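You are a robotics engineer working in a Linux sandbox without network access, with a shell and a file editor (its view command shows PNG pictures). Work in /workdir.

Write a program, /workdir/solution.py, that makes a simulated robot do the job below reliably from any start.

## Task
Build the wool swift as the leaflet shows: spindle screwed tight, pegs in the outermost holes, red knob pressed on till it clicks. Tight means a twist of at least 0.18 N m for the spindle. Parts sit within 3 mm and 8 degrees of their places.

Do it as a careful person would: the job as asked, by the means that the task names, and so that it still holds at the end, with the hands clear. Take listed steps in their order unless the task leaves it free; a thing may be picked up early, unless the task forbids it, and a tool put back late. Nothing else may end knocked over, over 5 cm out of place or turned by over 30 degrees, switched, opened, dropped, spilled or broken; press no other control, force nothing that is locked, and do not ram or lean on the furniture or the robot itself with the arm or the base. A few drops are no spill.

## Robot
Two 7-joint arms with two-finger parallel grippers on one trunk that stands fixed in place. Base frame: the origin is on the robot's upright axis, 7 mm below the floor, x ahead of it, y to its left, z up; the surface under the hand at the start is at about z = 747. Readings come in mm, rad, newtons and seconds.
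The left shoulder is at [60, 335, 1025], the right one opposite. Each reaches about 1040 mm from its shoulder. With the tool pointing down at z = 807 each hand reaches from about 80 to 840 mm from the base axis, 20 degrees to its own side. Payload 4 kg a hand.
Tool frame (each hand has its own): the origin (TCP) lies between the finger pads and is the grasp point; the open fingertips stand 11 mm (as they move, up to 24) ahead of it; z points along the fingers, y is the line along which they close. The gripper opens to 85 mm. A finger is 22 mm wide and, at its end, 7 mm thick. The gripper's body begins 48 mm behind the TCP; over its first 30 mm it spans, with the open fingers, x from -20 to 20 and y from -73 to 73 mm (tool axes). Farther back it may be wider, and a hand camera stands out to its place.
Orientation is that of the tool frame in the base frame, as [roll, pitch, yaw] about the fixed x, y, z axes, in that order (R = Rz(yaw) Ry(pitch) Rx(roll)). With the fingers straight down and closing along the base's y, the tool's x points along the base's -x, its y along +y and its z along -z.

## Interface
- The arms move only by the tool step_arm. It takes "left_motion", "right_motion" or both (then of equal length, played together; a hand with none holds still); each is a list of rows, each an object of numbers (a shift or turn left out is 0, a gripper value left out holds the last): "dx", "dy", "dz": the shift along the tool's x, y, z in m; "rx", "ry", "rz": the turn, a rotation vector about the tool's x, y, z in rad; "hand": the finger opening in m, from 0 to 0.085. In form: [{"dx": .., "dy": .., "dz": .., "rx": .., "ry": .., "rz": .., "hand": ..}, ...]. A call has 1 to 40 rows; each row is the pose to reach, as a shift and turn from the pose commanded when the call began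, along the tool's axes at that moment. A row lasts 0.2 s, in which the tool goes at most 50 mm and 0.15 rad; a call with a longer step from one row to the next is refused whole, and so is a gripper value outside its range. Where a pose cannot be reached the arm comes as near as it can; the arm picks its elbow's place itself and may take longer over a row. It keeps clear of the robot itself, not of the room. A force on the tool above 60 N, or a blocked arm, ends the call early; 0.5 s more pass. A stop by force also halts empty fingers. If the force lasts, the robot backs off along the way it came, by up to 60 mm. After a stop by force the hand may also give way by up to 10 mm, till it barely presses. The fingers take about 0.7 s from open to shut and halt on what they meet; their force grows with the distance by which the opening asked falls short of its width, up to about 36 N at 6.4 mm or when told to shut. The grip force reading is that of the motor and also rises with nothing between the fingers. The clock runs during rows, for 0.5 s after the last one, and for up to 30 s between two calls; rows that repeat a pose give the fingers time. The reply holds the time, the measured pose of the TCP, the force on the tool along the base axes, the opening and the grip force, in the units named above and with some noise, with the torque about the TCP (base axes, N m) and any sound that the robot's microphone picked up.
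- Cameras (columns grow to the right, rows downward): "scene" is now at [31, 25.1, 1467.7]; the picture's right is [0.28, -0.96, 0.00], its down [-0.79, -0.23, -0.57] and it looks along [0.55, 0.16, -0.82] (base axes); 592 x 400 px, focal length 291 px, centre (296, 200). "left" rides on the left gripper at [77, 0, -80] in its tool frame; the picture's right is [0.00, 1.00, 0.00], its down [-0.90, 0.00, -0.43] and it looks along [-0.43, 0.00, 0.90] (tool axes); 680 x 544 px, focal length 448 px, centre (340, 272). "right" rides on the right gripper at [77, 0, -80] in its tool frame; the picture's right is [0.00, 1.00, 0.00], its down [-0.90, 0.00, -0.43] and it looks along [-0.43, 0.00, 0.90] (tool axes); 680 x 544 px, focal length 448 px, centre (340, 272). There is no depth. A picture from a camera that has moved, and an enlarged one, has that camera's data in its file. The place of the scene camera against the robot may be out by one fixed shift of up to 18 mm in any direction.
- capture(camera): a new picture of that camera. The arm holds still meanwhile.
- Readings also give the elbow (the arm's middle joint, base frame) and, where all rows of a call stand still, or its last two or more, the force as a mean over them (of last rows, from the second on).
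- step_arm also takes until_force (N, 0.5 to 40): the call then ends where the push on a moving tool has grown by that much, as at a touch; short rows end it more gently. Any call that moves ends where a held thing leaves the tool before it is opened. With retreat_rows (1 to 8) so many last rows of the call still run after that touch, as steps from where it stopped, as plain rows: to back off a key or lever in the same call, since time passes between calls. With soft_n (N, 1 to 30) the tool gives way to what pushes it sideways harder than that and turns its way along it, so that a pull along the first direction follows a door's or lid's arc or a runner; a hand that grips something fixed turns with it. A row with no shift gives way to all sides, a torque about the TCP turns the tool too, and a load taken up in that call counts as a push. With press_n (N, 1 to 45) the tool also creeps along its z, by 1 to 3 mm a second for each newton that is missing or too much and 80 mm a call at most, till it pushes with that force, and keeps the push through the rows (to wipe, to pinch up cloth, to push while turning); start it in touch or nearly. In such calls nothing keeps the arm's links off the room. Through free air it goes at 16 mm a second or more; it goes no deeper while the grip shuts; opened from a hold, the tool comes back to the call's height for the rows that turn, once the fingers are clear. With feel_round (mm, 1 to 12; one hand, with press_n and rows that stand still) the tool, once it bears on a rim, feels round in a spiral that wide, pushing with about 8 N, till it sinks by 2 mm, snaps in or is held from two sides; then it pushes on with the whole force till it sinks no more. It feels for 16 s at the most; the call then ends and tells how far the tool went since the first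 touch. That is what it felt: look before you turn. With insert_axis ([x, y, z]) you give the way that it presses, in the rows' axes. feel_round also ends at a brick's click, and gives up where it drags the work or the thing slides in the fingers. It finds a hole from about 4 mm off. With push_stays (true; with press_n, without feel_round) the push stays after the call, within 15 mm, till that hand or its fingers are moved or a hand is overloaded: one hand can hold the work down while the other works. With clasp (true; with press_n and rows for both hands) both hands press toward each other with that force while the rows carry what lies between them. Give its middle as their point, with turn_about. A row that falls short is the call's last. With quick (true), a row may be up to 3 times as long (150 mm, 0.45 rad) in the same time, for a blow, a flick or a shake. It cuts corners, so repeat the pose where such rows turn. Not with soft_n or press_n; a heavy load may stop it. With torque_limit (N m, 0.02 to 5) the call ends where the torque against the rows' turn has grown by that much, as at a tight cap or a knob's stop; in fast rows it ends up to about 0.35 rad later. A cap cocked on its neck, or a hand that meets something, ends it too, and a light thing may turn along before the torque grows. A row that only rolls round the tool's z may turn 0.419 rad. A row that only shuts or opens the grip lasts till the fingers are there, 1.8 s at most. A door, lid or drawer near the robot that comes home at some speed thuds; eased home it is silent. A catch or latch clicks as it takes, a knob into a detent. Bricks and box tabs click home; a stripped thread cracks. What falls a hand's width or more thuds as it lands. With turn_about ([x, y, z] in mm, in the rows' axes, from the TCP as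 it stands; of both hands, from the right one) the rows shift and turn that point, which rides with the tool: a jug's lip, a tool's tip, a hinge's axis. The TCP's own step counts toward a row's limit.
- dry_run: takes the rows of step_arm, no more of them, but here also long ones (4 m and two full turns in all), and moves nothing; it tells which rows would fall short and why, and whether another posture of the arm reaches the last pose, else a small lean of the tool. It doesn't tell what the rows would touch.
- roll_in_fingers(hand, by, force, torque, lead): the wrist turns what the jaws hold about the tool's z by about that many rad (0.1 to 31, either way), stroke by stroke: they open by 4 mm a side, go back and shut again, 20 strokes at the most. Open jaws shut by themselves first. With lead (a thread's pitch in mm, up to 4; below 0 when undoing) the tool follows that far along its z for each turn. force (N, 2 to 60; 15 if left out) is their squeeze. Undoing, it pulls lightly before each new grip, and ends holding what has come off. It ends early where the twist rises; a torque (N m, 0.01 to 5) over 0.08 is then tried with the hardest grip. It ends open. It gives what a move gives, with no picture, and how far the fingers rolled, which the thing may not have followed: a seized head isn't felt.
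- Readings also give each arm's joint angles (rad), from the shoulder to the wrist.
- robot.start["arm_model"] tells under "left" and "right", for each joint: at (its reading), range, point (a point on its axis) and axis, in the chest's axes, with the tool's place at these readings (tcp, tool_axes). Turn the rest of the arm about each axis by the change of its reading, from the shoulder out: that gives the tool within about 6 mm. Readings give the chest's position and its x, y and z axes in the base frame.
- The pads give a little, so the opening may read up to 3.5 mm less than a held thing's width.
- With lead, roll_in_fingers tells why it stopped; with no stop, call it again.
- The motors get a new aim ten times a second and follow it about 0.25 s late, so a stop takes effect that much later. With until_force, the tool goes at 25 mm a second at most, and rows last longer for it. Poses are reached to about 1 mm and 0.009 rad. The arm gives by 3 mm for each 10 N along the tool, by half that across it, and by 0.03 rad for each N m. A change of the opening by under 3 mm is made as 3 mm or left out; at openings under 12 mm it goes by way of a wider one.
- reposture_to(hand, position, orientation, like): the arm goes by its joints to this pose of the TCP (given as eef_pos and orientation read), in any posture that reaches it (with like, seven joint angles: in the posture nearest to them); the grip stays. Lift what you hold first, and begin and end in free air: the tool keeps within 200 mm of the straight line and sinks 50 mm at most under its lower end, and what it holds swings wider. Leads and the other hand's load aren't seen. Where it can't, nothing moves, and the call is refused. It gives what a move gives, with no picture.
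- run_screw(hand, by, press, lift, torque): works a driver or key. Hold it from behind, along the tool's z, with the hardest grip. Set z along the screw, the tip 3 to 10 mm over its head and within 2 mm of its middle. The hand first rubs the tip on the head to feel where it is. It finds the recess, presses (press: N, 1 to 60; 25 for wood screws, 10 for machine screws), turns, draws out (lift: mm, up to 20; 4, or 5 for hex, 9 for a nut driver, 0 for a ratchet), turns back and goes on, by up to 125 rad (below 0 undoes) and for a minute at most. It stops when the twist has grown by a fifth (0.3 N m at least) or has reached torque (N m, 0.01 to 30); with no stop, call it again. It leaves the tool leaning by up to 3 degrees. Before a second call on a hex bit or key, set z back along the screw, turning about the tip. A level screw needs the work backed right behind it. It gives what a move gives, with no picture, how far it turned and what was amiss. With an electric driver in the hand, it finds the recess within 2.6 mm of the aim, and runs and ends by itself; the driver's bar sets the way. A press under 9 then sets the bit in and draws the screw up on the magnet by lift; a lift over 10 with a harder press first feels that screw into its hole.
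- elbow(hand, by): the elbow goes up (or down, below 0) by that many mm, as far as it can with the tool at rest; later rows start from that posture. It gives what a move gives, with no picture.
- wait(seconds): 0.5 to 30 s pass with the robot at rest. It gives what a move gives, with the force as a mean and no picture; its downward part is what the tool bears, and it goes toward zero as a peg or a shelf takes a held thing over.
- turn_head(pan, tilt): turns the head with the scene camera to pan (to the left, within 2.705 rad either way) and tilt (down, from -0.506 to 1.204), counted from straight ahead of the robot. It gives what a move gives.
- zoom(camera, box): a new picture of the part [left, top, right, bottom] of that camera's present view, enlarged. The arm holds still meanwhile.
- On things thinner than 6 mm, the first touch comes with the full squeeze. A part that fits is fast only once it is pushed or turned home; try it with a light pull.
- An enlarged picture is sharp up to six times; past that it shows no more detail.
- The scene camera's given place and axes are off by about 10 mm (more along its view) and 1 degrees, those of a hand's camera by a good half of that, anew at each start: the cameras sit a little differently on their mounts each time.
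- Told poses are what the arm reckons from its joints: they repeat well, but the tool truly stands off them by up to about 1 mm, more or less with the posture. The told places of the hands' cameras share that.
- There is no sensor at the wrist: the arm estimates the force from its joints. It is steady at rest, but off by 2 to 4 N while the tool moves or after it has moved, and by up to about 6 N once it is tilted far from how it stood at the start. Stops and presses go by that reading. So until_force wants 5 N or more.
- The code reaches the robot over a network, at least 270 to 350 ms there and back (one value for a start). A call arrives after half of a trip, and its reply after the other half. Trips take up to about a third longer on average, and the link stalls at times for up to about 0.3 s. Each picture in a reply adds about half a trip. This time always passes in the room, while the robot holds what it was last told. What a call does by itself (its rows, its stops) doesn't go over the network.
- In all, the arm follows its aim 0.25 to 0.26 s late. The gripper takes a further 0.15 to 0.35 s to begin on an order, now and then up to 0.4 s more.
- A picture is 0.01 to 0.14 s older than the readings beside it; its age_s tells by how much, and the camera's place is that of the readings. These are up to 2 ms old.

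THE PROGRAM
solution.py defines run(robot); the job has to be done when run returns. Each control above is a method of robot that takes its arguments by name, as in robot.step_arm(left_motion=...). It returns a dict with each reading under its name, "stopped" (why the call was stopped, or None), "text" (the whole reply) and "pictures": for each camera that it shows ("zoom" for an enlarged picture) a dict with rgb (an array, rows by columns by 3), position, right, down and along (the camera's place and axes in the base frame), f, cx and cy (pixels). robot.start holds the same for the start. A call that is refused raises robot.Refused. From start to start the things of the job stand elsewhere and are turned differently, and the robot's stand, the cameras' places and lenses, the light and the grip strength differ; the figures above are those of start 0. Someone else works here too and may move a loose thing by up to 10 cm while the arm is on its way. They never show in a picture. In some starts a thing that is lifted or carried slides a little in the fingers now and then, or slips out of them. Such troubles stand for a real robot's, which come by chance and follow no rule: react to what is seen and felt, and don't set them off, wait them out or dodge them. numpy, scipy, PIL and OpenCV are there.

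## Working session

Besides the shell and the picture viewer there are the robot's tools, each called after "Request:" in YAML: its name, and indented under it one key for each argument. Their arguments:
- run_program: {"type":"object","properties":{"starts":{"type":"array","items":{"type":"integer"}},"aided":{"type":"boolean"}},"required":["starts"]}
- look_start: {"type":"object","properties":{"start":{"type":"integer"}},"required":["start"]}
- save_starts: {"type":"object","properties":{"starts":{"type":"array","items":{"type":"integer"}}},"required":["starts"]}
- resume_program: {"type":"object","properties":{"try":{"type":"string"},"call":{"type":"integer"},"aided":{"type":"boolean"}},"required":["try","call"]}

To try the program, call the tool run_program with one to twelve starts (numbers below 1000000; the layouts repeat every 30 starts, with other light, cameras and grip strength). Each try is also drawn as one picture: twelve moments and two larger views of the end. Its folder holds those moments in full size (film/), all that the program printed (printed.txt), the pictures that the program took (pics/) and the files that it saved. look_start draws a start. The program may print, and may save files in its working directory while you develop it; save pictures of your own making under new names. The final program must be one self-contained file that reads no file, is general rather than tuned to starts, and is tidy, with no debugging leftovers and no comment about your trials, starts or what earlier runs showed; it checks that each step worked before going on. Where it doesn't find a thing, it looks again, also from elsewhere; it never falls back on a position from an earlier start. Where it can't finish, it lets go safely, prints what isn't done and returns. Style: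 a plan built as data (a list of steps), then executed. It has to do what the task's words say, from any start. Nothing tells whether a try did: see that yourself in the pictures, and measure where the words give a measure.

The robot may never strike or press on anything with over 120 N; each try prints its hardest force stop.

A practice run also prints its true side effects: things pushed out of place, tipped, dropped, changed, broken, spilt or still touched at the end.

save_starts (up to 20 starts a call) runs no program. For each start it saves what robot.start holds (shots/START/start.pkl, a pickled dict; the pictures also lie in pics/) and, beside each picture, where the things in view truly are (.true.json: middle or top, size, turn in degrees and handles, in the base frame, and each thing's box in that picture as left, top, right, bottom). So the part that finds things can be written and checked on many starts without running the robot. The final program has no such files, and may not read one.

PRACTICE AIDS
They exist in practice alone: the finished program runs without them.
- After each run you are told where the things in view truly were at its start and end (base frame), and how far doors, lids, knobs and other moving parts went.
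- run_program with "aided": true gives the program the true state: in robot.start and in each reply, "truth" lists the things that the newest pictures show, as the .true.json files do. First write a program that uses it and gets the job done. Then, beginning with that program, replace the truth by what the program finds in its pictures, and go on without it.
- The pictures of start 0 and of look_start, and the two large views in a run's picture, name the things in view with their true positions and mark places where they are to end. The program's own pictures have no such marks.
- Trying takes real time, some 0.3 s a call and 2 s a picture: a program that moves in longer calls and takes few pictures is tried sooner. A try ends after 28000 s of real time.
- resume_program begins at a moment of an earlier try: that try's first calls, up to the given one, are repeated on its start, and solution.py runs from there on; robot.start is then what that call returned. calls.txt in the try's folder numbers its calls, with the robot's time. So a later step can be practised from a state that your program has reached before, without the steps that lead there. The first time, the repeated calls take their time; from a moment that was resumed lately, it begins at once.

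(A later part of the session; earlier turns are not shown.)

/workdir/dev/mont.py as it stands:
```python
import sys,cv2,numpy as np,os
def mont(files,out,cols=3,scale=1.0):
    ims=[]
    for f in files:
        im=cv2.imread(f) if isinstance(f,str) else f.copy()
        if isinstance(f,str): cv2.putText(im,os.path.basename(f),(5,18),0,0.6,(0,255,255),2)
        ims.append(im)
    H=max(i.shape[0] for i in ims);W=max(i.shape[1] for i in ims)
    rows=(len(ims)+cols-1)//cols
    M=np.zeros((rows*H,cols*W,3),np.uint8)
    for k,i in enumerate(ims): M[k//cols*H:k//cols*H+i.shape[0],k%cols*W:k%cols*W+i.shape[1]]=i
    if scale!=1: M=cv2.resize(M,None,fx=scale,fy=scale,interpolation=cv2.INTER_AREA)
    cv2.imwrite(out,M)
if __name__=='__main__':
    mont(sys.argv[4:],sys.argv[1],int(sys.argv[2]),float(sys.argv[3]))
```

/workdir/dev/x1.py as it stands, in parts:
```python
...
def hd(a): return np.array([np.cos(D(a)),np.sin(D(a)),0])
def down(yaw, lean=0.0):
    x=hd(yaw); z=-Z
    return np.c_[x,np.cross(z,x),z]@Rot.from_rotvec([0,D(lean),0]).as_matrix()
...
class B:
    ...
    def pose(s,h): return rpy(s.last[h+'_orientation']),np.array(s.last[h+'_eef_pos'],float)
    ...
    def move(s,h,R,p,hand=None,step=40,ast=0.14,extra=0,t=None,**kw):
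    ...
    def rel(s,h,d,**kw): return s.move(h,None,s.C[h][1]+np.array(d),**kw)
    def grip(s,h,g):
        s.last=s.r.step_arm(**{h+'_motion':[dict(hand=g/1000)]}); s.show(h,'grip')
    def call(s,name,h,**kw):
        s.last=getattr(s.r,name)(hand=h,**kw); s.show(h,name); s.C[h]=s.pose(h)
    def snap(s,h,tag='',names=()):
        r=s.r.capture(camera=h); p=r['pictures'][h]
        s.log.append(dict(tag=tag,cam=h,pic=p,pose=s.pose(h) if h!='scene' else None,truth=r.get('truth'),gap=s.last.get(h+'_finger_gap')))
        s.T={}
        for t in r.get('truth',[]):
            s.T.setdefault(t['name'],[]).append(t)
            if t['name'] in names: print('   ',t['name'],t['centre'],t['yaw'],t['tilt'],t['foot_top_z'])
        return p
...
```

View /workdir/tmp/a.png

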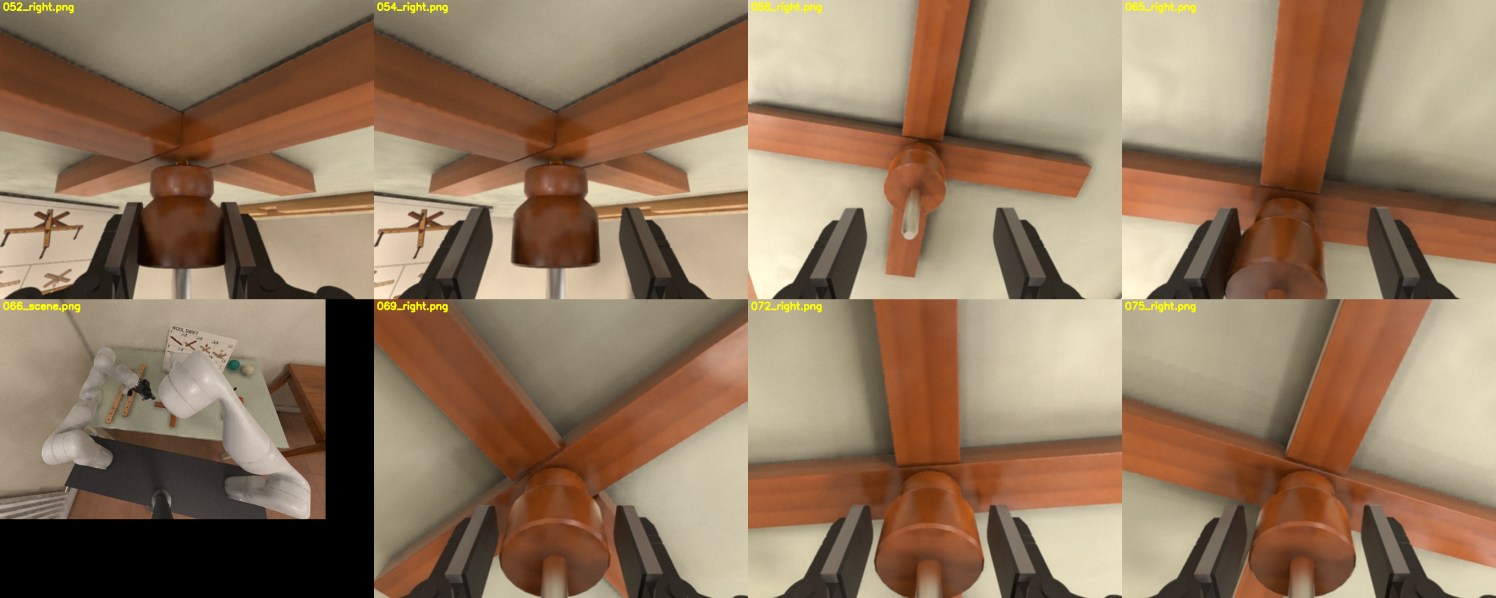

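```bash
cd /workdir && sed -n 36,46p runs/007_start23/calls.txt; cat dev/x1.py > solution.py; cat >> solution.py <<'EOF'
def go(b,robot):
    zt=732.3
    H=np.array([440,10.7,zt])
    N=['spindle','swift base']
    b.rel(Rr,-20*b.C[Rr][0][:,2]); b.rel(Rr,80*Z)
    b.C[Rr]=b.pose(Rr)
    b.move(Rr,down(130),H+200*Z)
    b.move(Rr,down(90),H+200*Z,hand=85)
    b.move(L,down(270,50),H+[0,230,200],hand=55,t='look'); b.snap(L)
    b.move(Rr,down(0),H+200*Z,extra=2); b.snap(L)
    b.move(Rr,down(-90),H+200*Z,hand=30,extra=2); b.snap(L)
    b.move(L,down(270,40),H+[0,120,100],hand=55); b.rel(L,[0,0,-73],step=15); b.grip(L,0)
    R=down(30)
    b.move(Rr,R,H+150*Z,hand=60)
    b.move(Rr,R,H+(18+3+38)*Z,step=15,extra=1,t='at'); b.snap(L,names=N)
    for i in range(4):
        b.call('roll_in_fingers',Rr,by=12,force=15,torque=0.3,lead=1.0); print(b.last['right_joint angles'])
        b.snap(L,names=N)
        if 'fingers rolled: 12' not in b.last['text']: break
EOF
```

```text
36 57.6 s capture
37 58.1 s capture
38 59.6 s wait
39 60.7 s step_arm
40 65.5 s step_arm
41 65.8 s capture
42 67.7 s step_arm
43 68.0 s capture
44 70.4 s step_arm
45 74.7 s step_arm
46 75.0 s capture
```

Request:
resume_program:
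  try: "007_start23"
  call: 43
  aided: true

```text
start 23: the program ran to its end; ended at 244 s after 23 calls; force stops 0; side effects: swift base is still touched; picture: runs/008_start23/film.png
truly, at the start (base frame, mm): swift base middle [548.0, 8.0, 741.0], turned 88.0 degrees; cross foot middle [563.0, 203.0, 741.0], turned 9.0 degrees; thick washer middle [510.0, -384.0, 757.0], turned 174.0 degrees; swift arm middle [545.0, 311.0, 740.0], turned 0.0 degrees; swift arm middle [481.0, 390.0, 740.0], turned 0.0 degrees; skein peg middle [437.0, -311.0, 794.0], turned 174.0 degrees; skein peg middle [487.0, -317.0, 794.0], turned 174.0 degrees; skein peg middle [537.0, -322.0, 794.0], turned 174.0 degrees; skein peg middle [587.0, -327.0, 794.0], turned 174.0 degrees; spindle middle [404.0, -193.0, 751.0], turned 5.0 degrees; red knob middle [577.0, -391.0, 763.0], turned -96.0 degrees; drilled block middle [508.0, -354.0, 745.0], turned -96.0 degrees; leaflet middle [806.0, -63.0, 865.0], turned -101.0 degrees
truly, at the end (base frame, mm): swift base middle [439.0, 11.0, 741.0], turned 90.0 degrees; cross foot middle [439.0, 11.0, 741.0], turned 1.0 degrees; thick washer middle [510.0, -384.0, 757.0], turned 174.0 degrees; swift arm middle [545.0, 311.0, 740.0], turned 0.0 degrees; swift arm middle [481.0, 390.0, 740.0], turned 0.0 degrees; skein peg middle [442.0, -317.0, 795.0], turned 174.0 degrees; skein peg middle [487.0, -317.0, 794.0], turned 174.0 degrees; skein peg middle [537.0, -322.0, 794.0], turned 174.0 degrees; skein peg middle [587.0, -327.0, 794.0], turned 174.0 degrees; spindle middle [439.0, 11.0, 782.0], turned -48.0 degrees; red knob middle [577.0, -391.0, 763.0], turned -96.0 degrees; leaflet middle [806.0,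 -63.0, 865.0], turned -101.0 degrees; drilled block middle [508.0, -354.0, 745.0], turned -96.0 degrees
look l 80.2 [440.5 241.3 932. ] e [ 0.5  0.6 -0.3] F [-0.4, 0.4, 0.8] T [0.28, -0.14, -0.18] g 55.7 0.1 
grip l 94.0 [439.9 131.1 759.4] e [-0.1  0.4  0.1] F [0.0, 0.1, -0.5] T [-0.03, -0.13, -0.3] g 29.9 26.9 
at r 100.3 [439.4  10.1 790.3] e [-0.6 -0.6 -1. ] F [0.1, -0.2, 1.5] T [-0.2, -0.1, -0.06] g 60.3 0.0 
    swift base [440.0, 11.0, 741.0] 90.0 0 [732.0, 750.0]
    spindle [440.0, 11.0, 786.0] 135.0 0 [742.0, 831.0]
roll_in_fingers r 151.5 [440.1   9.5 789.6] e [ 0.1 -1.2 -1.7] F [-0.7, -0.2, 0.5] T [-0.04, -0.06, 0.01] g 54.8 0.1 ['fingers rolled: 12.008', 'strokes: 5']
[1.168, 0.874, 0.756, 1.641, -0.73, 0.922, -2.182]
    swift base [440.0, 11.0, 741.0] 90.0 0 [732.0, 750.0]
    spindle [440.0, 11.0, 784.0] 169.0 0 [740.0, 829.0]
roll_in_fingers r 213.6 [439.6  10.4 789.8] e [-0.5  0.9  0.2] F [-2.5, -1.2, 0.4] T [0.18, -0.53, 0.04] g 54.8 0.0 ['fingers rolled: 12.008', 'strokes: 5']
[1.026, 0.81, 0.497, 1.625, -0.49, 0.834, -1.803]
    swift base [440.0, 11.0, 741.0] 90.0 0 [732.0, 750.0]
    spindle [440.0, 11.0, 782.0] -160.0 0 [738.0, 827.0]
roll_in_fingers r 243.4 [438.3  10.8 789.8] e [-1.3  0.4  0. ] F [-0.2, -0.7, 1.0] T [0.12, -0.13, -0.02] g 55.1 0.0 ['fingers rolled: 3.875', 'strokes: 3', 'stopped: the twist at the wrist rose to the torque asked for']
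[1.04, 0.806, 0.51, 1.639, -0.506, 0.82, -1.93]
    swift base [439.0, 11.0, 741.0] 90.0 0 [732.0, 750.0]
    spindle [439.0, 11.0, 782.0] -48.0 0 [737.0, 826.0]
```

```bash
cd /workdir; d=$(ls -d runs/* | tail -1); python3 dev/mont.py tmp/a.png 3 0.9 $(python3 -c "
import glob;f=sorted(glob.glob('$d/pics/*left.png'));print(' '.join([x for x in f if int(x.split('/')[-1][:3])>50][:6]))")
```

```text
(no output)
```

View /workdir/tmp/a.png

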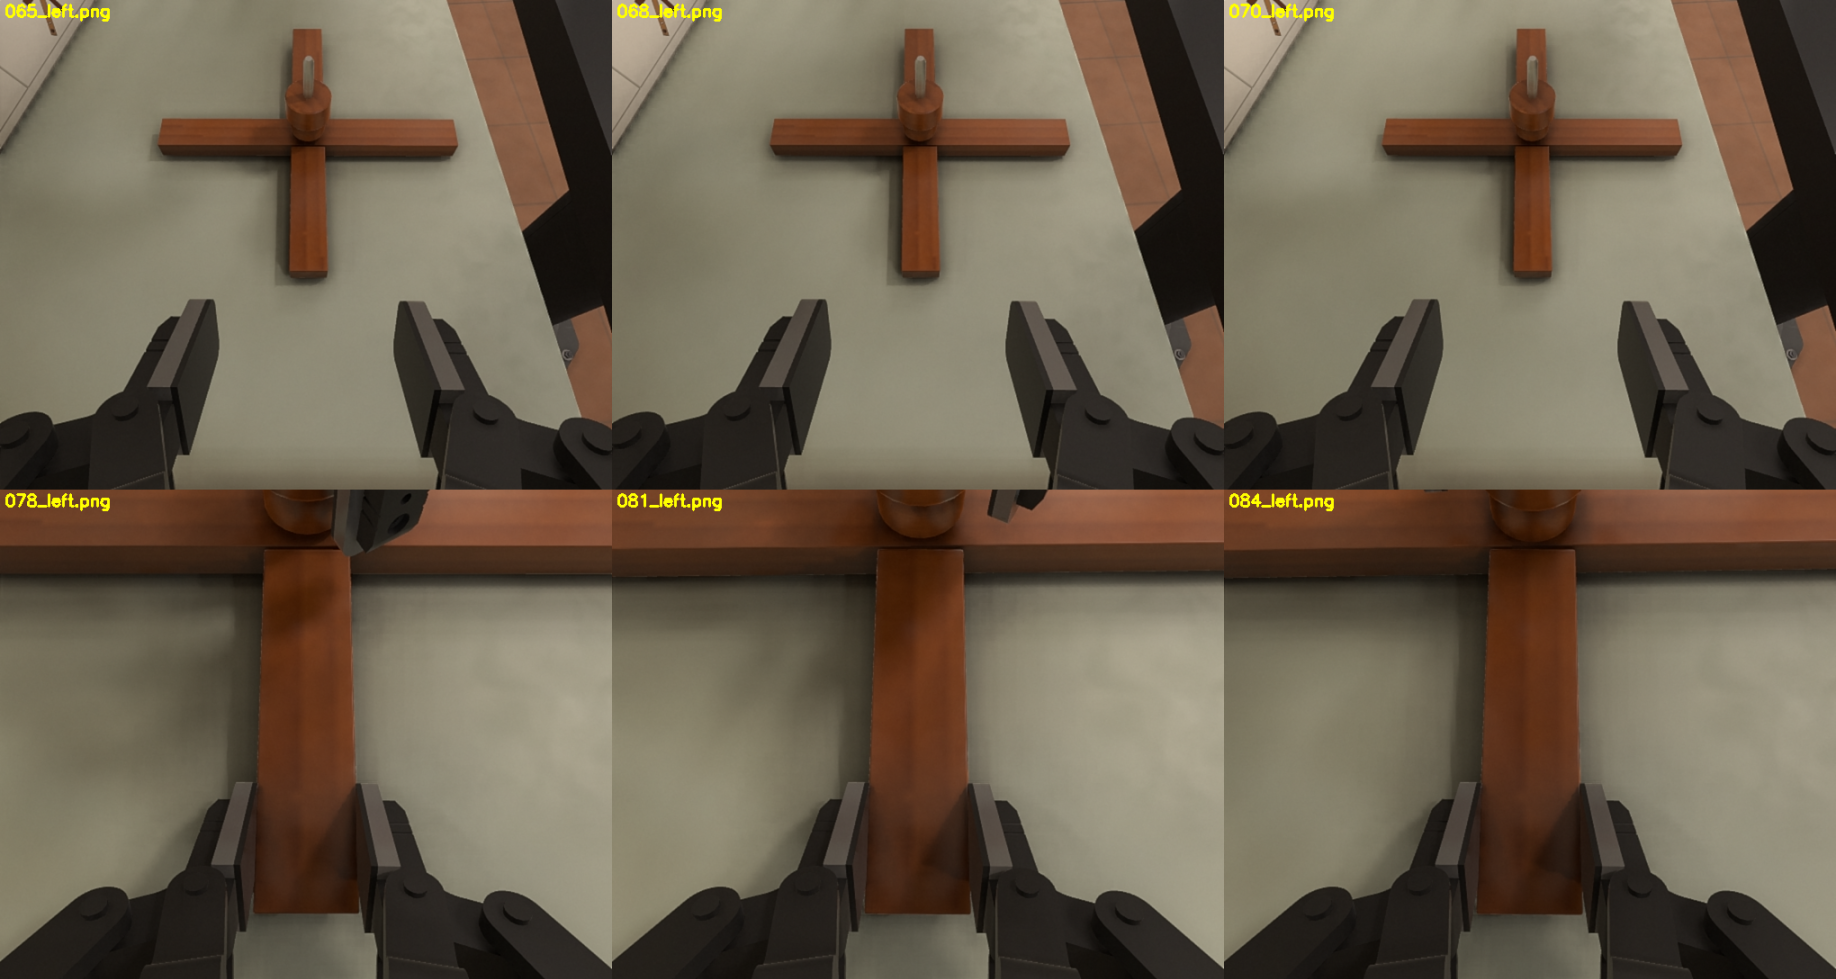

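```bash
cd /workdir && tail -2 runs/008_start23/calls.txt; cat dev/x1.py > solution.py; cat >> solution.py <<'EOF'
def go(b,robot):
    zt=732.3
    N=['spindle','swift base','thick washer','swift arm','red knob']
    b.rel(Rr,200*Z); b.grip(L,55); b.rel(L,100*Z); b.snap(L,names=N)
    H=np.array([439.3,11,zt])
    b.move(Rr,down(90),H+[0,-100,200],hand=85)
    b.move(L,down(270,105),H+[0,130,220],hand=85,t='look'); b.snap(L)
    b.move(Rr,down(0),H+[0,-100,200],extra=2); b.snap(L)
    b.move(Rr,down(-90),H+[0,-100,200],hand=30,extra=2); b.snap(L)
    b.C[L]=b.pose(L)
    b.move(L,down(240),[500,311,zt+220],hand=55)
    P=np.array([510,-384,zt+20])
    R=down(-96)
    b.move(Rr,R,P+150*Z,hand=60); b.move(Rr,R,P+23.5*Z,step=20,extra=1); b.grip(Rr,0); b.snap(Rr)
    b.rel(Rr,130*Z,t='lift'); b.move(Rr,down(0),H+170*Z); b.move(Rr,None,H+(94+23.5+5)*Z,step=15,extra=1); b.snap(Rr,names=['thick washer'])
    b.rel(Rr,-46*Z,step=2,until_force=6); b.grip(Rr,60); b.rel(Rr,80*Z); b.snap(Rr,names=N)
    b.move(Rr,down(0),[450,-350,zt+250])
    for P,yaw in (([545,311,zt],225),([481,390,zt],315)):
        P=np.array(P)+[32,0,0]
        b.move(L,down(180),P+150*Z); b.move(L,None,P+25*Z,step=20,extra=1); b.grip(L,0)
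        b.rel(L,130*Z); Q=H-32*hd(yaw)
        b.move(L,down(yaw),Q+155*Z,ast=0.1); b.move(L,None,Q+(94+25+3)*Z,step=15,extra=1); b.snap(L,names=['swift arm'])
        b.rel(L,-36*Z,step=1.5,until_force=6); b.grip(L,50); b.rel(L,80*Z); b.snap(L,names=N)
    b.move(L,down(270),[450,400,zt+250])
    P=np.array([577,-391,zt+20])
    b.move(Rr,down(-96),P+180*Z,hand=45); b.move(Rr,None,P+27*Z,step=20,extra=1); b.grip(Rr,0); b.snap(Rr)
    b.rel(Rr,130*Z,t='lift'); b.snap('scene'); b.move(Rr,down(0),H+170*Z); b.move(Rr,None,H+(94+27+5)*Z,step=15,extra=1); b.snap(Rr,names=['red knob'])
    b.rel(Rr,-22*Z,step=1,until_force=6); b.snap(Rr,names=['red knob'])
    for f in (10,20,30):
        b.rel(Rr,0*Z,extra=10,press_n=f); b.snap(Rr,names=['red knob'])
EOF
```

```text
65 243.4 s roll_in_fingers
66 243.7 s capture
```

Request:
resume_program:
  try: "008_start23"
  call: 66
  aided: true

```text
start 23: the program ran to its end; ended at 367 s after 66 calls; force stops 0; side effects: swift leaflet is still touched; picture: runs/009_start23/film.png
truly, at the start (base frame, mm): swift base middle [548.0, 8.0, 741.0], turned 88.0 degrees; cross foot middle [563.0, 203.0, 741.0], turned 9.0 degrees; thick washer middle [510.0, -384.0, 757.0], turned 174.0 degrees; swift arm middle [545.0, 311.0, 740.0], turned 0.0 degrees; swift arm middle [481.0, 390.0, 740.0], turned 0.0 degrees; skein peg middle [437.0, -311.0, 794.0], turned 174.0 degrees; skein peg middle [487.0, -317.0, 794.0], turned 174.0 degrees; skein peg middle [537.0, -322.0, 794.0], turned 174.0 degrees; skein peg middle [587.0, -327.0, 794.0], turned 174.0 degrees; spindle middle [404.0, -193.0, 751.0], turned 5.0 degrees; red knob middle [577.0, -391.0, 763.0], turned -96.0 degrees; drilled block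 middle [508.0, -354.0, 745.0], turned -96.0 degrees; leaflet middle [806.0, -63.0, 865.0], turned -101.0 degrees
truly, at the end (base frame, mm): swift base middle [440.0, 11.0, 741.0], turned 90.0 degrees; cross foot middle [440.0, 11.0, 741.0], turned 1.0 degrees; swift arm middle [439.0, 11.0, 798.0], turned 97.0 degrees; swift arm middle [531.0, 136.0, 740.0], turned 120.0 degrees; spindle middle [440.0, 11.0, 782.0], turned -48.0 degrees; leaflet middle [828.0, -66.0, 865.0], turned -101.0 degrees; drilled block middle [508.0, -354.0, 745.0], turned -96.0 degrees; wool ball middle [896.0, -377.0, 762.0], turned -175.0 degrees; wool ball middle [864.0, -480.0, 762.0], turned -125.0 degrees
m [442.0, 50.0, 869.0] 118.0 180 [860.0, 877.0]
 l 328.6 [427.9  76.4 884.4] e [11.23 42.77 66.1 ] F [0.7, -0.4, -1.5] T [0.23, -0.09, 0.15] g 29.9 26.7 ['left hand out of reach, approached as far as the arm can: row 4 (row 4: the arm would meet the other arm; short by 3.0 mm and 0.0 rad)']
grip l 330.0 [427.8  76.4 884.4] e [11.13 42.77 66.1 ] F [0.8, -0.4, 0.1] T [0.21, -0.07, 0.02] g 50.8 0.0 
 l 331.3 [427.9  77.6 948.3] e [11.23 43.97 50.  ] F [2.3, 2.7, -4.1] T [-0.24, 0.07, -0.1] g 50.8 0.0 ['left hand out of reach, approached as far as the arm can: row 2 (row 2: the arm would meet the other arm; short by 15.0 mm and 0.0 rad)']
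    swift base [440.0, 11.0, 741.0] 90.0 0 [732.0, 750.0]
    thick washer [510.0, -384.0, 757.0] 174.0 0 [752.0, 761.0]
    swift arm [439.0, 11.0, 798.0] 97.0 0 [790.0, 807.0]
    swift arm [531.0, 136.0, 740.0] 120.0 180 [732.0, 748.0]
    spindle [440.0, 11.0, 782.0] -48.0 0 [737.0, 826.0]
    red knob [577.0, -391.0, 763.0] -96.0 0 [752.0, 774.0]
 l 334.7 [ 559.1  419.2 1035.8] e [109.1  19.2  53.5] F [0.1, -0.2, -1.3] T [0.01, -0.03, 0.01] g 50.8 0.0 
 r 337.9 [ 285.8 -105.7  967.9] e [-291.2  285.3   35.6] F [-0.5, -0.5, 1.7] T [0.15, -0.14, 0.12] g 45.2 0.0 
 r 340.6 [ 286.2 -105.8  815.7] e [-290.8  285.2   36.4] F [-1.5, 1.7, 1.0] T [-0.22, -0.29, 0.04] g 45.2 0.0 
grip r 342.2 [ 286.2 -105.7  815.9] e [-290.8  285.3   36.6] F [-1.6, 1.6, 1.0] T [-0.21, -0.3, 0.04] g 0.0 21.9 
lift r 344.4 [ 285.1 -106.1  945.9] e [-291.9  284.9   36.6] F [-0.6, -2.0, -0.6] T [0.21, -0.18, -0.02] g 0.0 22.0 
 r 348.4 [709.8 -91.8 938. ] e [ 270.5 -102.8   35.7] F [-1.3, -0.4, 0.5] T [0.07, -0.38, -0.12] g 0.0 21.7 
 r 350.0 [710.5 -91.5 894.9] e [ 271.2 -102.5   36.6] F [-0.8, -1.2, 1.0] T [0.27, -0.06, -0.09] g 0.0 21.5 
    red knob [577.0, -391.0, 763.0] -96.0 0 [752.0, 774.0]
 r 355.8 [710.9 -91.  872.9] e [ 271.6 -102.    36.6] F [-1.0, -0.5, 0.4] T [0.03, -0.23, 0.06] g 0.0 21.6 
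    red knob [577.0, -391.0, 763.0] -96.0 0 [752.0, 774.0]
 r 359.4 [710.5 -91.3 846.1] e [ 271.2 -102.3    9.8] F [-1.1, -2.0, 2.6] T [0.33, -0.31, 0.06] g 0.0 21.8 
    red knob [577.0, -391.0, 763.0] -96.0 0 [752.0, 774.0]
 r 362.9 [710.5 -89.8 791.9] e [  0.    1.5 -54.2] F [-2.8, 0.9, 5.9] T [-0.15, -0.56, 0.06] g 0.0 21.5 
    red knob [577.0, -391.0, 763.0] -96.0 0 [752.0, 774.0]
 r 366.4 [711.3 -90.4 756.2] e [  0.8  -0.6 -35.7] F [-11.3, -1.7, 29.5] T [-0.3, -0.33, -0.05] g 0.0 21.7 
    red knob [577.0, -391.0, 763.0] -96.0 0 [752.0, 774.0]
```

```bash
cd /workdir; d=$(ls -d runs/* | tail -1); head -20 $d/printed.txt | cut -c1-250;  python3 dev/mont.py tmp/a.png 3 0.9 $(ls $d/pics/*.png | tail -17 | head -3);python3 dev/mont.py tmp/b.png 4 0.6 $(ls $d/pics/*.png | tail -14 | head -12)
```

```text
grip l 249.2 [439.8 130.7 759.1] e [-0.1  0.1 -0.1] F [0.2, 1.2, 0.1] T [-0.16, -0.23, -0.22] g 55.1 0.1 
    swift base [439.0, 11.0, 741.0] 90.0 0 [732.0, 750.0]
    thick washer [510.0, -384.0, 757.0] 174.0 0 [752.0, 761.0]
    swift arm [545.0, 311.0, 740.0] 0.0 0 [732.0, 748.0]
    swift arm [481.0, 390.0, 740.0] 0.0 180 [732.0, 748.0]
    spindle [439.0, 11.0, 782.0] -48.0 0 [737.0, 826.0]
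    red knob [577.0, -391.0, 763.0] -96.0 0 [752.0, 774.0]
 r 255.1 [438.8 -51.9 954.4] e [-0.5 37.1 22.1] F [-1.2, 0.7, 0.2] T [0.0, -0.29, -0.06] g 85.3 0.1 ['right hand out of reach, approached as far as the arm can: row 15 (row 15: joint 6, 7 at its end (1 is at the shoulder); short by 3.0 mm and 0.14 ra
look l 257.8 [439.6 142.6 952.6] e [0.3 1.6 0.3] F [0.4, -1.0, 0.7] T [0.41, 0.2, -0.62] g 85.3 0.1 
 r 259.2 [437.9 -53.5 954.7] e [-1.4 35.5 22.4] F [-0.5, 1.4, 0.9] T [-0.18, -0.19, -0.05] g 85.3 0.0 ['right hand out of reach, approached as far as the arm can: row 1 (row 1: joint 6, 7 at its end (1 is at the shoulder); short by 1.0 mm and 0.122 r
 r 261.3 [438.2 -54.4 953.4] e [-1.1 34.6 21.1] F [-0.1, 1.0, 1.5] T [-0.1, -0.17, -0.05] g 30.4 0.1 ['right hand out of reach, approached as far as the arm can: row 1 (row 1: joint 6, 7 at its end (1 is at the shoulder); short by 1.0 mm and 0.122 ra
 r 267.1 [315.2 -41.1 940.2] e [-194.8  342.9   37.9] F [0.5, 0.1, 1.9] T [-0.02, 0.02, -0.02] g 60.3 0.1 ['right hand out of reach, approached as far as the arm can: row 4 (row 4: joint 6, 7 at its end (1 is at the shoulder); short by 29.0 mm and 0.
 r 269.6 [317.7 -40.3 813.2] e [-192.3  343.7   37.4] F [-0.2, 1.0, 0.8] T [-0.1, -0.09, 0.07] g 60.3 0.1 
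grip r 271.4 [317.7 -40.1 813.5] e [-192.3  343.9   37.7] F [-0.3, 1.0, 0.7] T [-0.09, -0.09, 0.06] g 0.0 19.4 
lift r 273.6 [315.3 -42.2 943.5] e [-194.7  341.8   37.7] F [-0.3, -0.2, -0.3] T [-0.08, -0.23, -0.11] g 0.0 19.1 
 r 277.2 [713.6 -85.4 944.8] e [274.3 -96.4  42.5] F [-1.3, -2.5, 0.5] T [0.25, -0.3, 0.05] g 0.0 18.6 
 r 279.1 [714.7 -85.8 897.8] e [275.4 -96.8  43. ] F [-1.4, -2.1, 1.2] T [0.25, -0.24, -0.15] g 0.0 19.1 
    thick washer [510.0, -384.0, 757.0] 174.0 0 [752.0, 761.0]
 r 285.0 [715.7 -84.5 851.5] e [276.4 -95.5  42.7] F [-1.2, -1.8, 2.8] T [0.2, -0.26, -0.08] g 0.0 19.7 
grip r 286.6 [715.7 -84.5 851.8] e [276.4 -95.5  43. ] F [-1.3, -1.7, 2.8] T [0.19, -0.26, -0.06] g 60.0 0.1 
```

View /workdir/tmp/a.png

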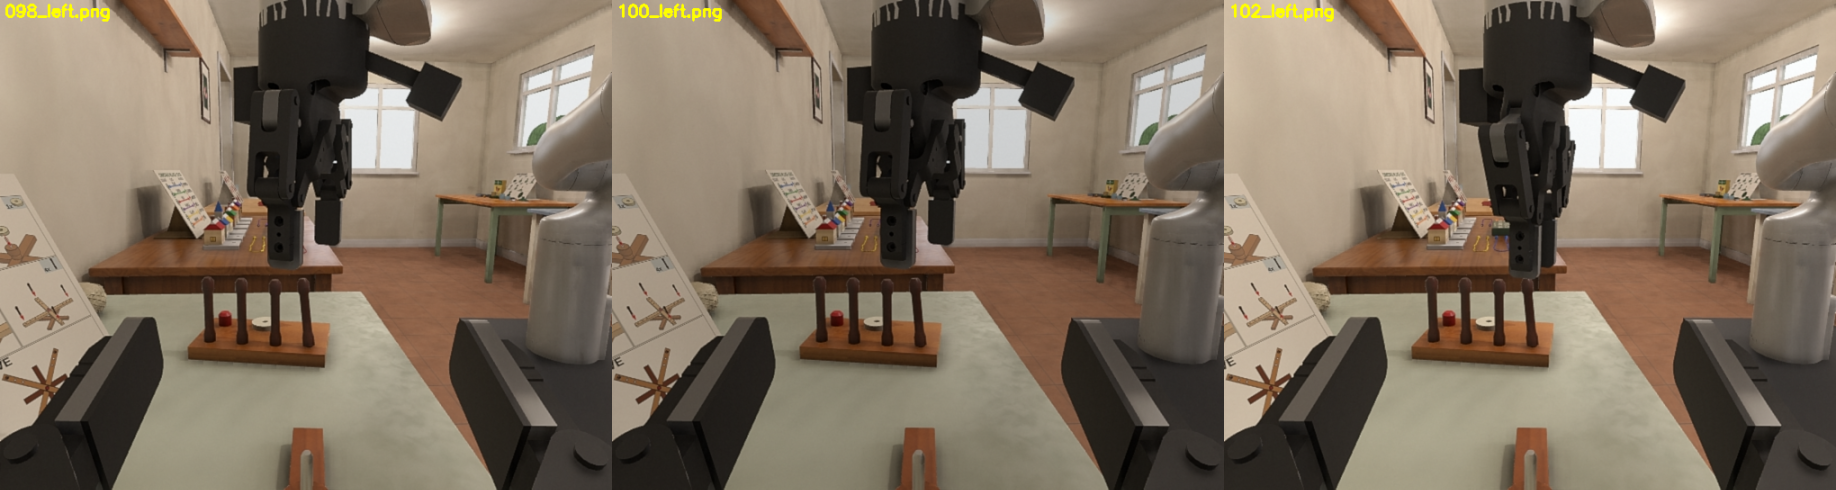

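View /workdir/tmp/b.png

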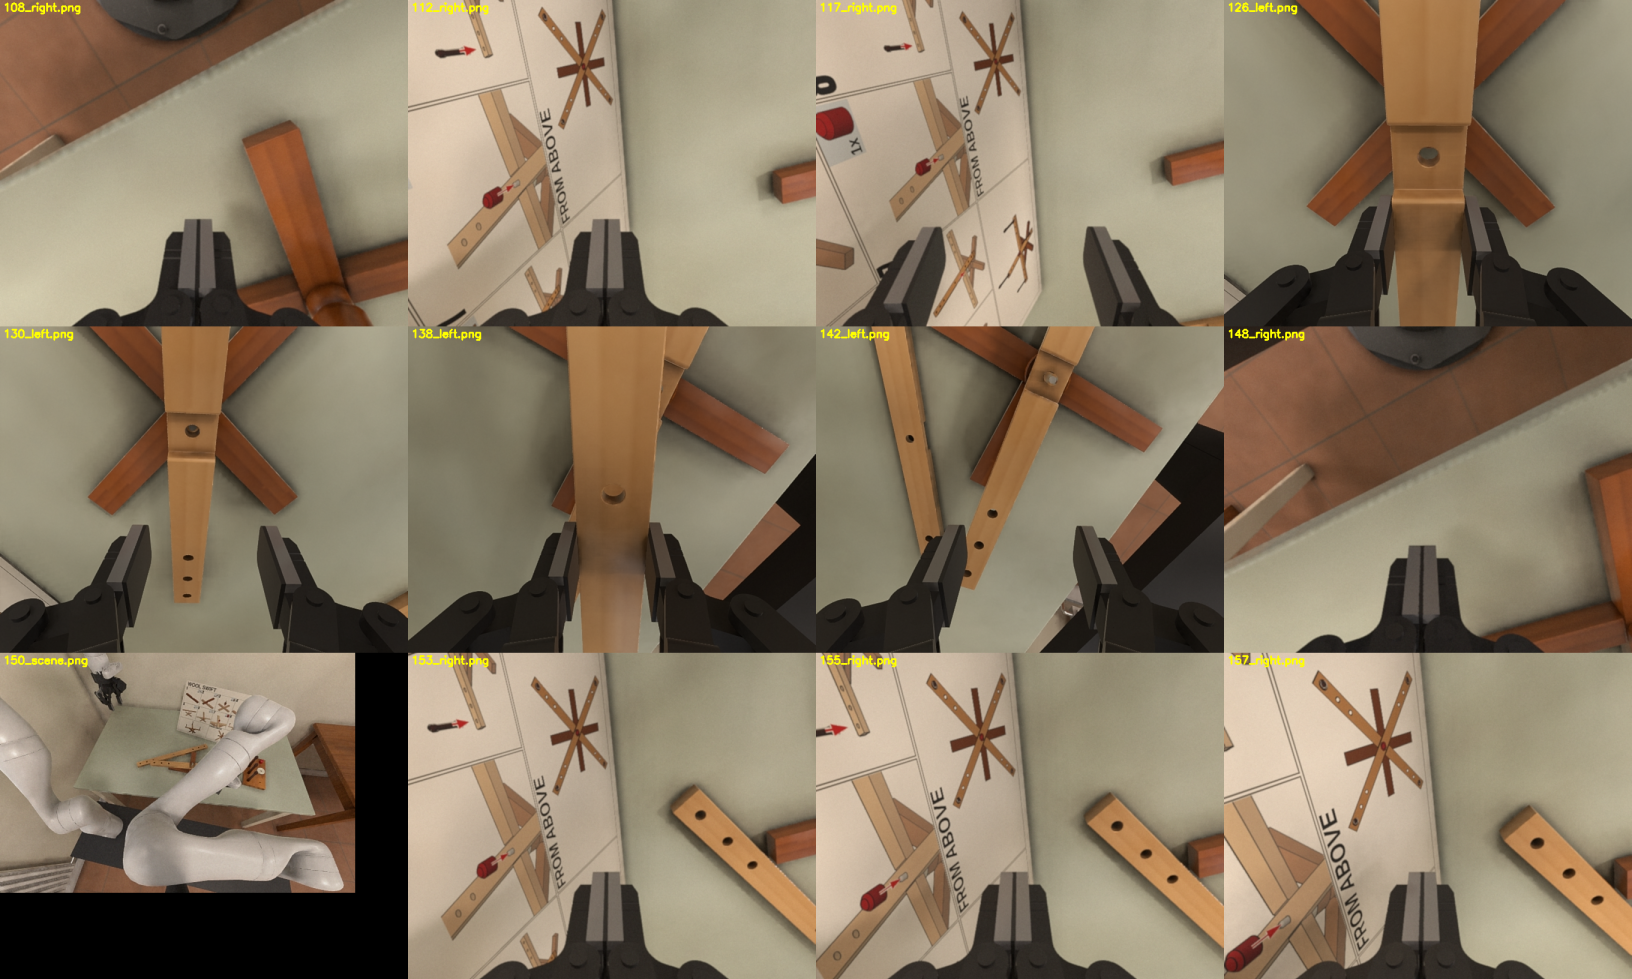

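```bash
mkdir -p /workdir/src && cd /workdir && cat > src/a_geometry.py <<'EOF'
"""Builds the wool swift in the leaflet's order. Lengths are in mm, angles in degrees."""
import itertools
from dataclasses import dataclass

import cv2
import numpy as np
from scipy import ndimage
from scipy.spatial.transform import Rotation

# ---------------------------------------------------------------- geometry

UP = np.array([0.0, 0.0, 1.0])


class Trouble(Exception):
    """Something did not go as planned; the step may be tried again."""


class Pose:
    """A rigid placement: axes R and origin p."""

    def __init__(self, R=None, p=(0, 0, 0)):
        self.R = np.eye(3) if R is None else np.asarray(R, float)
        self.p = np.asarray(p, float)

    def __matmul__(self, other):
        if isinstance(other, Pose):
            return Pose(self.R @ other.R, self.R @ other.p + self.p)
        return np.asarray(other, float) @ self.R.T + self.p

    x = property(lambda self: self.R[:, 0])
    y = property(lambda self: self.R[:, 1])
    z = property(lambda self: self.R[:, 2])
    inv = property(lambda self: Pose(self.R.T, -self.R.T @ self.p))
    heading = property(lambda self: bearing(self.x))
    tilt = property(lambda self: angle_between(self.z, UP))

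    def shifted(self, by):
        return Pose(self.R, self.p + by)

    def raised(self, by):
        return self.shifted(by * UP)

    def nudged(self, change):
        """Shifted (mm) and turned (rad) by six numbers, in its own axes."""
        return self @ Pose(turn(change[3:]), change[:3])


def turn(vector):
    return cv2.Rodrigues(np.array(vector, float))[0]


def turn_vector(R):
    return Rotation.from_matrix(R).as_rotvec()


def norm(v):
    return np.linalg.norm(v, axis=-1)


def unit(v):
    return v / np.maximum(norm(v), 1e-9)[..., None]


def towards(heading):
    a = np.radians(heading)
    return np.stack([np.cos(a), np.sin(a), 0 * a], -1)


def bearing(v):
    return np.degrees(np.arctan2(v[1], v[0]))


def wrap(angle, period=360):
    return (angle + period / 2) % period - period / 2


def angle_between(a, b):
    return np.degrees(np.arccos(np.clip(unit(a) @ unit(b), -1, 1)))


def swing(a, b):
    """The least turn that takes direction a to direction b, as a vector."""
    return unit(np.cross(a, b)) * np.radians(angle_between(a, b))


def level(p, heading=0.0):
    return Pose(turn(UP * np.radians(heading)), p)


def pointing_down(p, heading, lean=0.0):
    """A tool pose with the camera's side towards heading; a positive lean raises the camera."""
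    return level(p, heading) @ Pose(np.diag([1.0, -1, -1]) @ turn([0, np.radians(lean), 0]))


def blend(a, b, shares, laps=0):
    """Poses on the straight way from a to b, with so many extra turns about their z."""
    tip = swing(a.z, b.z)
    rest = a.R.T @ turn(tip).T @ b.R
    roll = np.arctan2(rest[1, 0], rest[0, 0]) + 2 * np.pi * laps
    if callable(shares):
        shares = shares(norm(b.p - a.p), np.hypot(norm(tip), roll))
    return [Pose(turn(tip * s) @ a.R @ turn(UP * roll * s), a.p + s * (b.p - a.p)) for s in shares]


def box_distance(points, boxes):
    """Signed distance of each point to the nearest of the boxes, given as (low, high) corners."""
    out = np.maximum(boxes[:, 0] - points[:, None], points[:, None] - boxes[:, 1])
    return (norm(np.maximum(out, 0)) + np.minimum(out.max(-1), 0)).min(1)


def box_corners(boxes):
    return np.array([c for box in boxes for c in itertools.product(*box.T)])


def behind_boxes(eye, points, boxes):
    """Which of the points the boxes hide from the eye."""
    ray = (points - eye + 1e-9)[:, None]
    a, b = (boxes[:, 0] - eye) / ray, (boxes[:, 1] - eye) / ray
    enter, leave = np.minimum(a, b).max(-1), np.maximum(a, b).min(-1)
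    return ((enter < leave) & (enter > 0) & (enter < 0.995)).any(1)
EOF
cat > dev/m0.py <<'EOF'
UPPER_ARM, FOREARM, WRIST = 421.0, 314.0, 309.5
class Hand:
    def __init__(self, robot, side):
        self.robot, self.side = robot, side
        self.shoulder = np.array([60, 335 if side=='left' else -335, 1025.])
        self.read(robot.wait(seconds=0.5))
    def read(self, r):
        s=self.side
        self.reply=r
        self.pose = Pose(Rotation.from_euler('xyz', r[s+'_orientation']).as_matrix(), r[s+'_eef_pos'])
        self.gap=r[s+'_finger_gap']; self.joints=r[s+'_joint angles']
        return r
    def posture(self, pose):
        span = pose.p - WRIST * pose.z - self.shoulder
        reach = norm(span)
        along = span / reach
        a = np.clip((reach**2 + UPPER_ARM**2 - FOREARM**2) / (2 * reach), -UPPER_ARM, UPPER_ARM)
        elbow = a * along + np.sqrt(UPPER_ARM**2 - a**2) * unit(UP - along[2] * along)
        hinge = np.cross(span - elbow, pose.z)
        return reach, angle_between(span - elbow, pose.z), np.degrees(np.arctan2(hinge @ pose.x, -hinge @ pose.y))
    def show(self,t=''):
        L=self.reply; h=self.side
        ex=[l[:150] for l in L['text'].split('\n') if not l.startswith(('time','left_','right_','chest','head','left joints','right joints'))]
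        print(t,h[0],L['time'],self.pose.p,'F',L[h+'_ft_force'],'g',L[h+'_finger_gap'],L[h+'_gripper_force'],ex or '')
    def move(self, goal, gap=None, step=40, t=None, hold=1, **kw):
        def shares(d,a):
            n=int(np.ceil(max(d/step,a/0.13,1e-3))); return np.arange(1,n+1)/n
        best=None
        for laps in (0,1,-1):
            path=blend(self.pose,goal,shares,laps)
            tw=np.unwrap([self.posture(p)[2] for p in [self.pose]+path],period=360)
            q7=np.degrees(self.joints[6])*(1 if self.side=='right' else -1)
            tw+=360*round((q7-tw[0])/360)
            if best is None or abs(tw[-1])<best[0]: best=abs(tw[-1]),path
        path=best[1]+[goal]*hold; frm=self.pose
        n=40 if kw else 22
        for i in range(0,len(path),n):
            rows=[]
            for p in path[i:i+n]:
                d=frm.inv@p
                rows.append(dict(zip(['dx','dy','dz','rx','ry','rz'],map(float,np.r_[d.p/1000,turn_vector(d.R)]))))
                if gap is not None: rows[-1]['hand']=gap/1000
            frm=p
            self.read(self.robot.step_arm(**{self.side+'_motion':rows},**kw))
            if 'out of reach' in self.reply['text']: self.show(); raise Trouble('reach')
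        if t is not None or kw or self.reply['stopped']: self.show(t or '')
    def settle(self,goal):
        for i in range(4):
            e=goal.p-self.pose.p
            if norm(e[:2])<0.3: break
            self.move(goal,step=10)
        print('settle',i,np.round(e,1),np.round(self.posture(self.pose)),np.round(np.degrees(self.joints)))
    def up(self,d,**kw): self.move(self.pose.raised(d),**kw)
    def grip(self,g):
        self.read(self.robot.step_arm(**{self.side+'_motion':[dict(hand=g/1000)]}))
        if g==0: self.show('grip')
    def snap(self,*names,cam=None):
        cam=cam or self.side
        r=self.robot.capture(camera=cam); p=r['pictures'][cam]
        LOG.append(dict(cam=cam,pic=p,R=self.pose.R,p=self.pose.p,gap=self.gap,truth=r.get('truth')))
        T={}
        for t in r.get('truth',[]):
            T.setdefault(t['name'],[]).append(t)
            if t['name'] in names: print('   ',t['name'],t['centre'],t['yaw'],t['tilt'],t['foot_top_z'])
        self.pic=p
        return T
    def zoom(self,P,k):
        pic=self.pic
        d=np.array(P)-pic['position']; u=pic['cx']+pic['f']*(d@pic['right'])/(d@pic['along']); v=pic['cy']+pic['f']*(d@pic['down'])/(d@pic['along'])
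        H,W=pic['rgb'].shape[:2]; w,hh=W/k/2,H/k/2
        u=min(max(u,w),W-w); v=min(max(v,hh),H-hh)
        r=self.robot.zoom(camera=self.side,box=[int(u-w),int(v-hh),int(u-w)+int(2*w),int(v-hh)+int(2*hh)])
        LOG.append(dict(cam=self.side,pic=r['pictures']['zoom'],R=self.pose.R,p=self.pose.p,gap=self.gap,truth=r.get('truth'),zoom=k))
LOG=[]
np.set_printoptions(precision=2,suppress=True,linewidth=200)
def run(robot):
    import pickle
    try: go(robot,Hand(robot,'left'),Hand(robot,'right'))
    except Trouble as e: print('trouble',e)
    finally: pickle.dump(LOG,open('log.pkl','wb'))
pd=pointing_down
EOF
cat src/a_geometry.py dev/m0.py > solution.py; cat >> solution.py <<'EOF'
def go(robot,L,R):
    zt=732.3
    R.up(200); L.grip(55); L.up(100)
    H=np.array([439.3,11,zt])
    L.move(pd([500,311,zt+220],240),gap=55)
    P=np.array([510,-384,zt+20])
    R.move(pd(P+150*UP,-96),gap=60); R.move(pd(P+23.5*UP,-96),step=20); R.settle(pd(P+23.5*UP,-96)); R.grip(0); R.snap()
    R.up(130,t='lift'); R.move(pd(H+170*UP,0)); R.snap(); R.settle(pd(H+(94+23.5+5)*UP,0)); R.snap('thick washer')
    R.up(-46,step=2,until_force=6); R.grip(60); R.up(80); R.snap('thick washer')
    R.move(pd([450,-350,zt+250],0))
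    for P,yaw in (([545,311,zt],225),([481,390,zt],315)):
        P=np.array(P)-[32,0,0]
        L.move(pd(P+150*UP,0)); L.move(pd(P+25*UP,0),step=20); L.settle(pd(P+25*UP,0)); L.grip(0)
        L.up(130); yaw-=180; Q=H-32*towards(yaw)
        L.move(pd(Q+155*UP,yaw)); L.settle(pd(Q+(94+25+3)*UP,yaw)); L.snap('swift arm')
        L.up(-36,step=1.5,until_force=6); L.grip(50); L.up(80); L.snap('swift arm')
    L.move(pd([450,400,zt+250],270))
    P=np.array([577,-391,zt+20])
    R.move(pd(P+180*UP,-96),gap=45); R.move(pd(P+27*UP,-96),step=20); R.settle(pd(P+27*UP,-96)); R.grip(0); R.snap()
    R.up(130,t='lift'); R.move(pd(H+170*UP,0)); R.snap(); R.settle(pd(H+(94+27+5)*UP,0)); R.snap('red knob')
    R.up(-22,step=1,until_force=6); R.snap('red knob')
    for f in (10,20,30):
        R.up(0,hold=10,press_n=f); R.snap('red knob')
EOF
```

```text
(no output)
```

Request:
resume_program:
  try: "008_start23"
  call: 66
  aided: true

```text
start 23: the program ran to its end; ended at 398 s after 80 calls; force stops 0; side effects: swift arm1 is still touched; swift arm2 is still touched; swift knob is still touched; picture: runs/010_start23/film.png
truly, at the start (base frame, mm): swift base middle [548.0, 8.0, 741.0], turned 88.0 degrees; cross foot middle [563.0, 203.0, 741.0], turned 9.0 degrees; thick washer middle [510.0, -384.0, 757.0], turned 174.0 degrees; swift arm middle [545.0, 311.0, 740.0], turned 0.0 degrees; swift arm middle [481.0, 390.0, 740.0], turned 0.0 degrees; skein peg middle [437.0, -311.0, 794.0], turned 174.0 degrees; skein peg middle [487.0, -317.0, 794.0], turned 174.0 degrees; skein peg middle [537.0, -322.0, 794.0], turned 174.0 degrees; skein peg middle [587.0, -327.0, 794.0], turned 174.0 degrees; spindle middle [404.0, -193.0, 751.0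], turned 5.0 degrees; red knob middle [577.0, -391.0, 763.0], turned -96.0 degrees; drilled block middle [508.0, -354.0, 745.0], turned -96.0 degrees; leaflet middle [806.0, -63.0, 865.0], turned -101.0 degrees
truly, at the end (base frame, mm): swift base middle [440.0, 11.0, 741.0], turned 90.0 degrees; cross foot middle [440.0, 11.0, 741.0], turned 1.0 degrees; thick washer middle [440.0, 12.0, 795.0], turned -90.0 degrees; swift arm middle [440.0, 11.0, 807.0], turned 45.0 degrees; swift arm middle [440.0, 11.0, 807.0], turned 136.0 degrees; skein peg middle [441.0, -330.0, 799.0], turned 176.0 degrees; skein peg middle [487.0, -319.0, 794.0], turned 175.0 degrees; skein peg middle [537.0, -323.0, 794.0], turned 175.0 degrees; skein peg middle [587.0, -327.0, 794.0], turned 175.0 degrees; spindle middle [440.0, 11.0, 782.0], turned -48.0 degrees; red knob middle [440.0, 12.0, 828.0], turned 1.0 degrees; leaflet middle [806.0, -63.0, 865.0], turned -101.0 degrees; drilled block middle [509.0, -355.0, 745.0], turned -95.0 degrees
n the tool changed by as much as was asked; the commanded pose now lies on the row's line, as far along as "]
    thick washer [440.0, 12.0, 795.0] -90.0 0 [790.0, 799.0]
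settle 2 [ 0.2 -0.1  0. ] [455.  32.   3.] [ 16.  44.  21. 106. -26.  35.  21.]
grip l 299.4 [512.9 311.1 757.3] F [0.6, 0.6, -0.5] g 29.9 26.7 
settle 3 [ 0.3 -0.   0.2] [517.  51.  89.] [ 66.  40.  37.  94. -28.  56. -65.]
    swift arm [439.0, 12.0, 837.0] 45.0 0 [828.0, 846.0]
    swift arm [481.0, 390.0, 740.0] 0.0 180 [732.0, 748.0]
 l 314.4 [416.7 -12.2 824.4] F [1.1, 0.6, 1.0] g 29.9 26.9 ["stopped in row 22 (left hand): the force on the tool changed by as much as was asked; the commanded pose now lies on the row's line, as far along as t"]
    swift arm [439.0, 11.0, 807.0] 45.0 0 [799.0, 815.0]
    swift arm [481.0, 390.0, 740.0] 0.0 180 [732.0, 748.0]
settle 1 [-0.2  0.1  0.1] [394.  24.  -7.] [  6.  40.  20. 118. -28.  27.  35.]
grip l 326.7 [449.4 390.1 757.3] F [1.1, -0.2, -0.6] g 29.9 26.5 
settle 3 [ 0.8  0.1 -0.7] [550.  55. 176.] [  72.   52.   61.   87.  -47.   70. -140.]
    swift arm [439.0, 11.0, 807.0] 45.0 0 [799.0, 815.0]
    swift arm [440.0, 10.0, 837.0] 136.0 180 [829.0, 845.0]
 l 345.3 [462.8 -11.6 824.4] F [0.7, 0.3, 0.6] g 29.9 26.8 ["stopped in row 23 (left hand): the force on the tool changed by as much as was asked; the commanded pose now lies on the row's line, as far along as t"]
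    swift arm [440.0, 11.0, 807.0] 45.0 0 [799.0, 815.0]
    swift arm [440.0, 11.0, 807.0] 136.0 180 [799.0, 815.0]
settle 3 [-0.1  0.4 -0.1] [523.  43. -90.] [ 11.  49.  30.  91. -31.  49. -65.]
grip r 369.8 [ 577.  -390.4  779.4] F [-0.2, -0.2, 2.1] g 22.0 26.6 
lift r 372.3 [ 577.4 -390.4  910.5] F [0.6, -2.2, -0.5] g 22.0 26.7 
settle 3 [-0.3 -0.2  0. ] [533.  54. -43.] [ 47.  38.   9.  89.  -7.  54. -36.]
    red knob [440.0, 12.0, 842.0] 0.0 0 [831.0, 853.0]
 r 386.9 [438.6  10.6 844.6] F [-0.6, -0.2, 4.3] g 22.0 27.3 ["stopped in row 16 (right hand): the force on the tool changed by as much as was asked; the commanded pose now lies on the row's line, as far along as "]
    red knob [440.0, 12.0, 829.0] 0.0 0 [818.0, 840.0]
 r 390.5 [438.6  10.6 844.5] F [-2.1, -2.4, 9.9] g 22.0 26.6 
    red knob [440.0, 12.0, 829.0] 0.0 0 [817.0, 840.0]
 r 394.0 [438.7  10.7 844.4] F [-4.3, -4.5, 18.9] g 22.0 26.8 
    red knob [440.0, 12.0, 828.0] 0.0 0 [817.0, 839.0]
 r 397.5 [440.   10.8 838.8] F [-6.5, -9.1, 30.1] g 22.0 26.7 
    red knob [440.0, 12.0, 828.0] 1.0 0 [817.0, 839.0]
```

```bash
cd /workdir; d=$(ls -d runs/* | tail -1); head -14 $d/printed.txt | cut -c1-150; python3 dev/mont.py tmp/b.png 4 0.6 $(ls $d/pics/*.png | tail -15 | head -12)
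```

```text
settle 2 [-0.1 -0.1 -0.9] [454.  34. -90.] [ 13.  43.  30. 106. -32.  39. -60.]
grip r 264.7 [ 510.2 -383.9  776.3] F [-1.8, -1.9, 0.6] g 42.0 27.0 
lift r 267.1 [ 510.3 -384.   906.8] F [0.5, 0.0, 2.1] g 42.0 26.7 
settle 3 [0.2 0.  0.3] [532.  53. -42.] [ 47.  38.   9.  89.  -7.  53. -36.]
    thick washer [440.0, 12.0, 835.0] -90.0 1 [830.0, 840.0]
 r 281.7 [439.3  11.  814.3] F [-1.9, -1.1, 3.3] g 42.0 27.0 ["stopped in row 23 (right hand): the force on the tool changed by as much as was asked; 
    thick washer [440.0, 12.0, 795.0] -90.0 0 [790.0, 799.0]
settle 2 [ 0.2 -0.1  0. ] [455.  32.   3.] [ 16.  44.  21. 106. -26.  35.  21.]
grip l 299.4 [512.9 311.1 757.3] F [0.6, 0.6, -0.5] g 29.9 26.7 
settle 3 [ 0.3 -0.   0.2] [517.  51.  89.] [ 66.  40.  37.  94. -28.  56. -65.]
    swift arm [439.0, 12.0, 837.0] 45.0 0 [828.0, 846.0]
    swift arm [481.0, 390.0, 740.0] 0.0 180 [732.0, 748.0]
 l 314.4 [416.7 -12.2 824.4] F [1.1, 0.6, 1.0] g 29.9 26.9 ["stopped in row 22 (left hand): the force on the tool changed by as much as was asked; the
    swift arm [439.0, 11.0, 807.0] 45.0 0 [799.0, 815.0]
```

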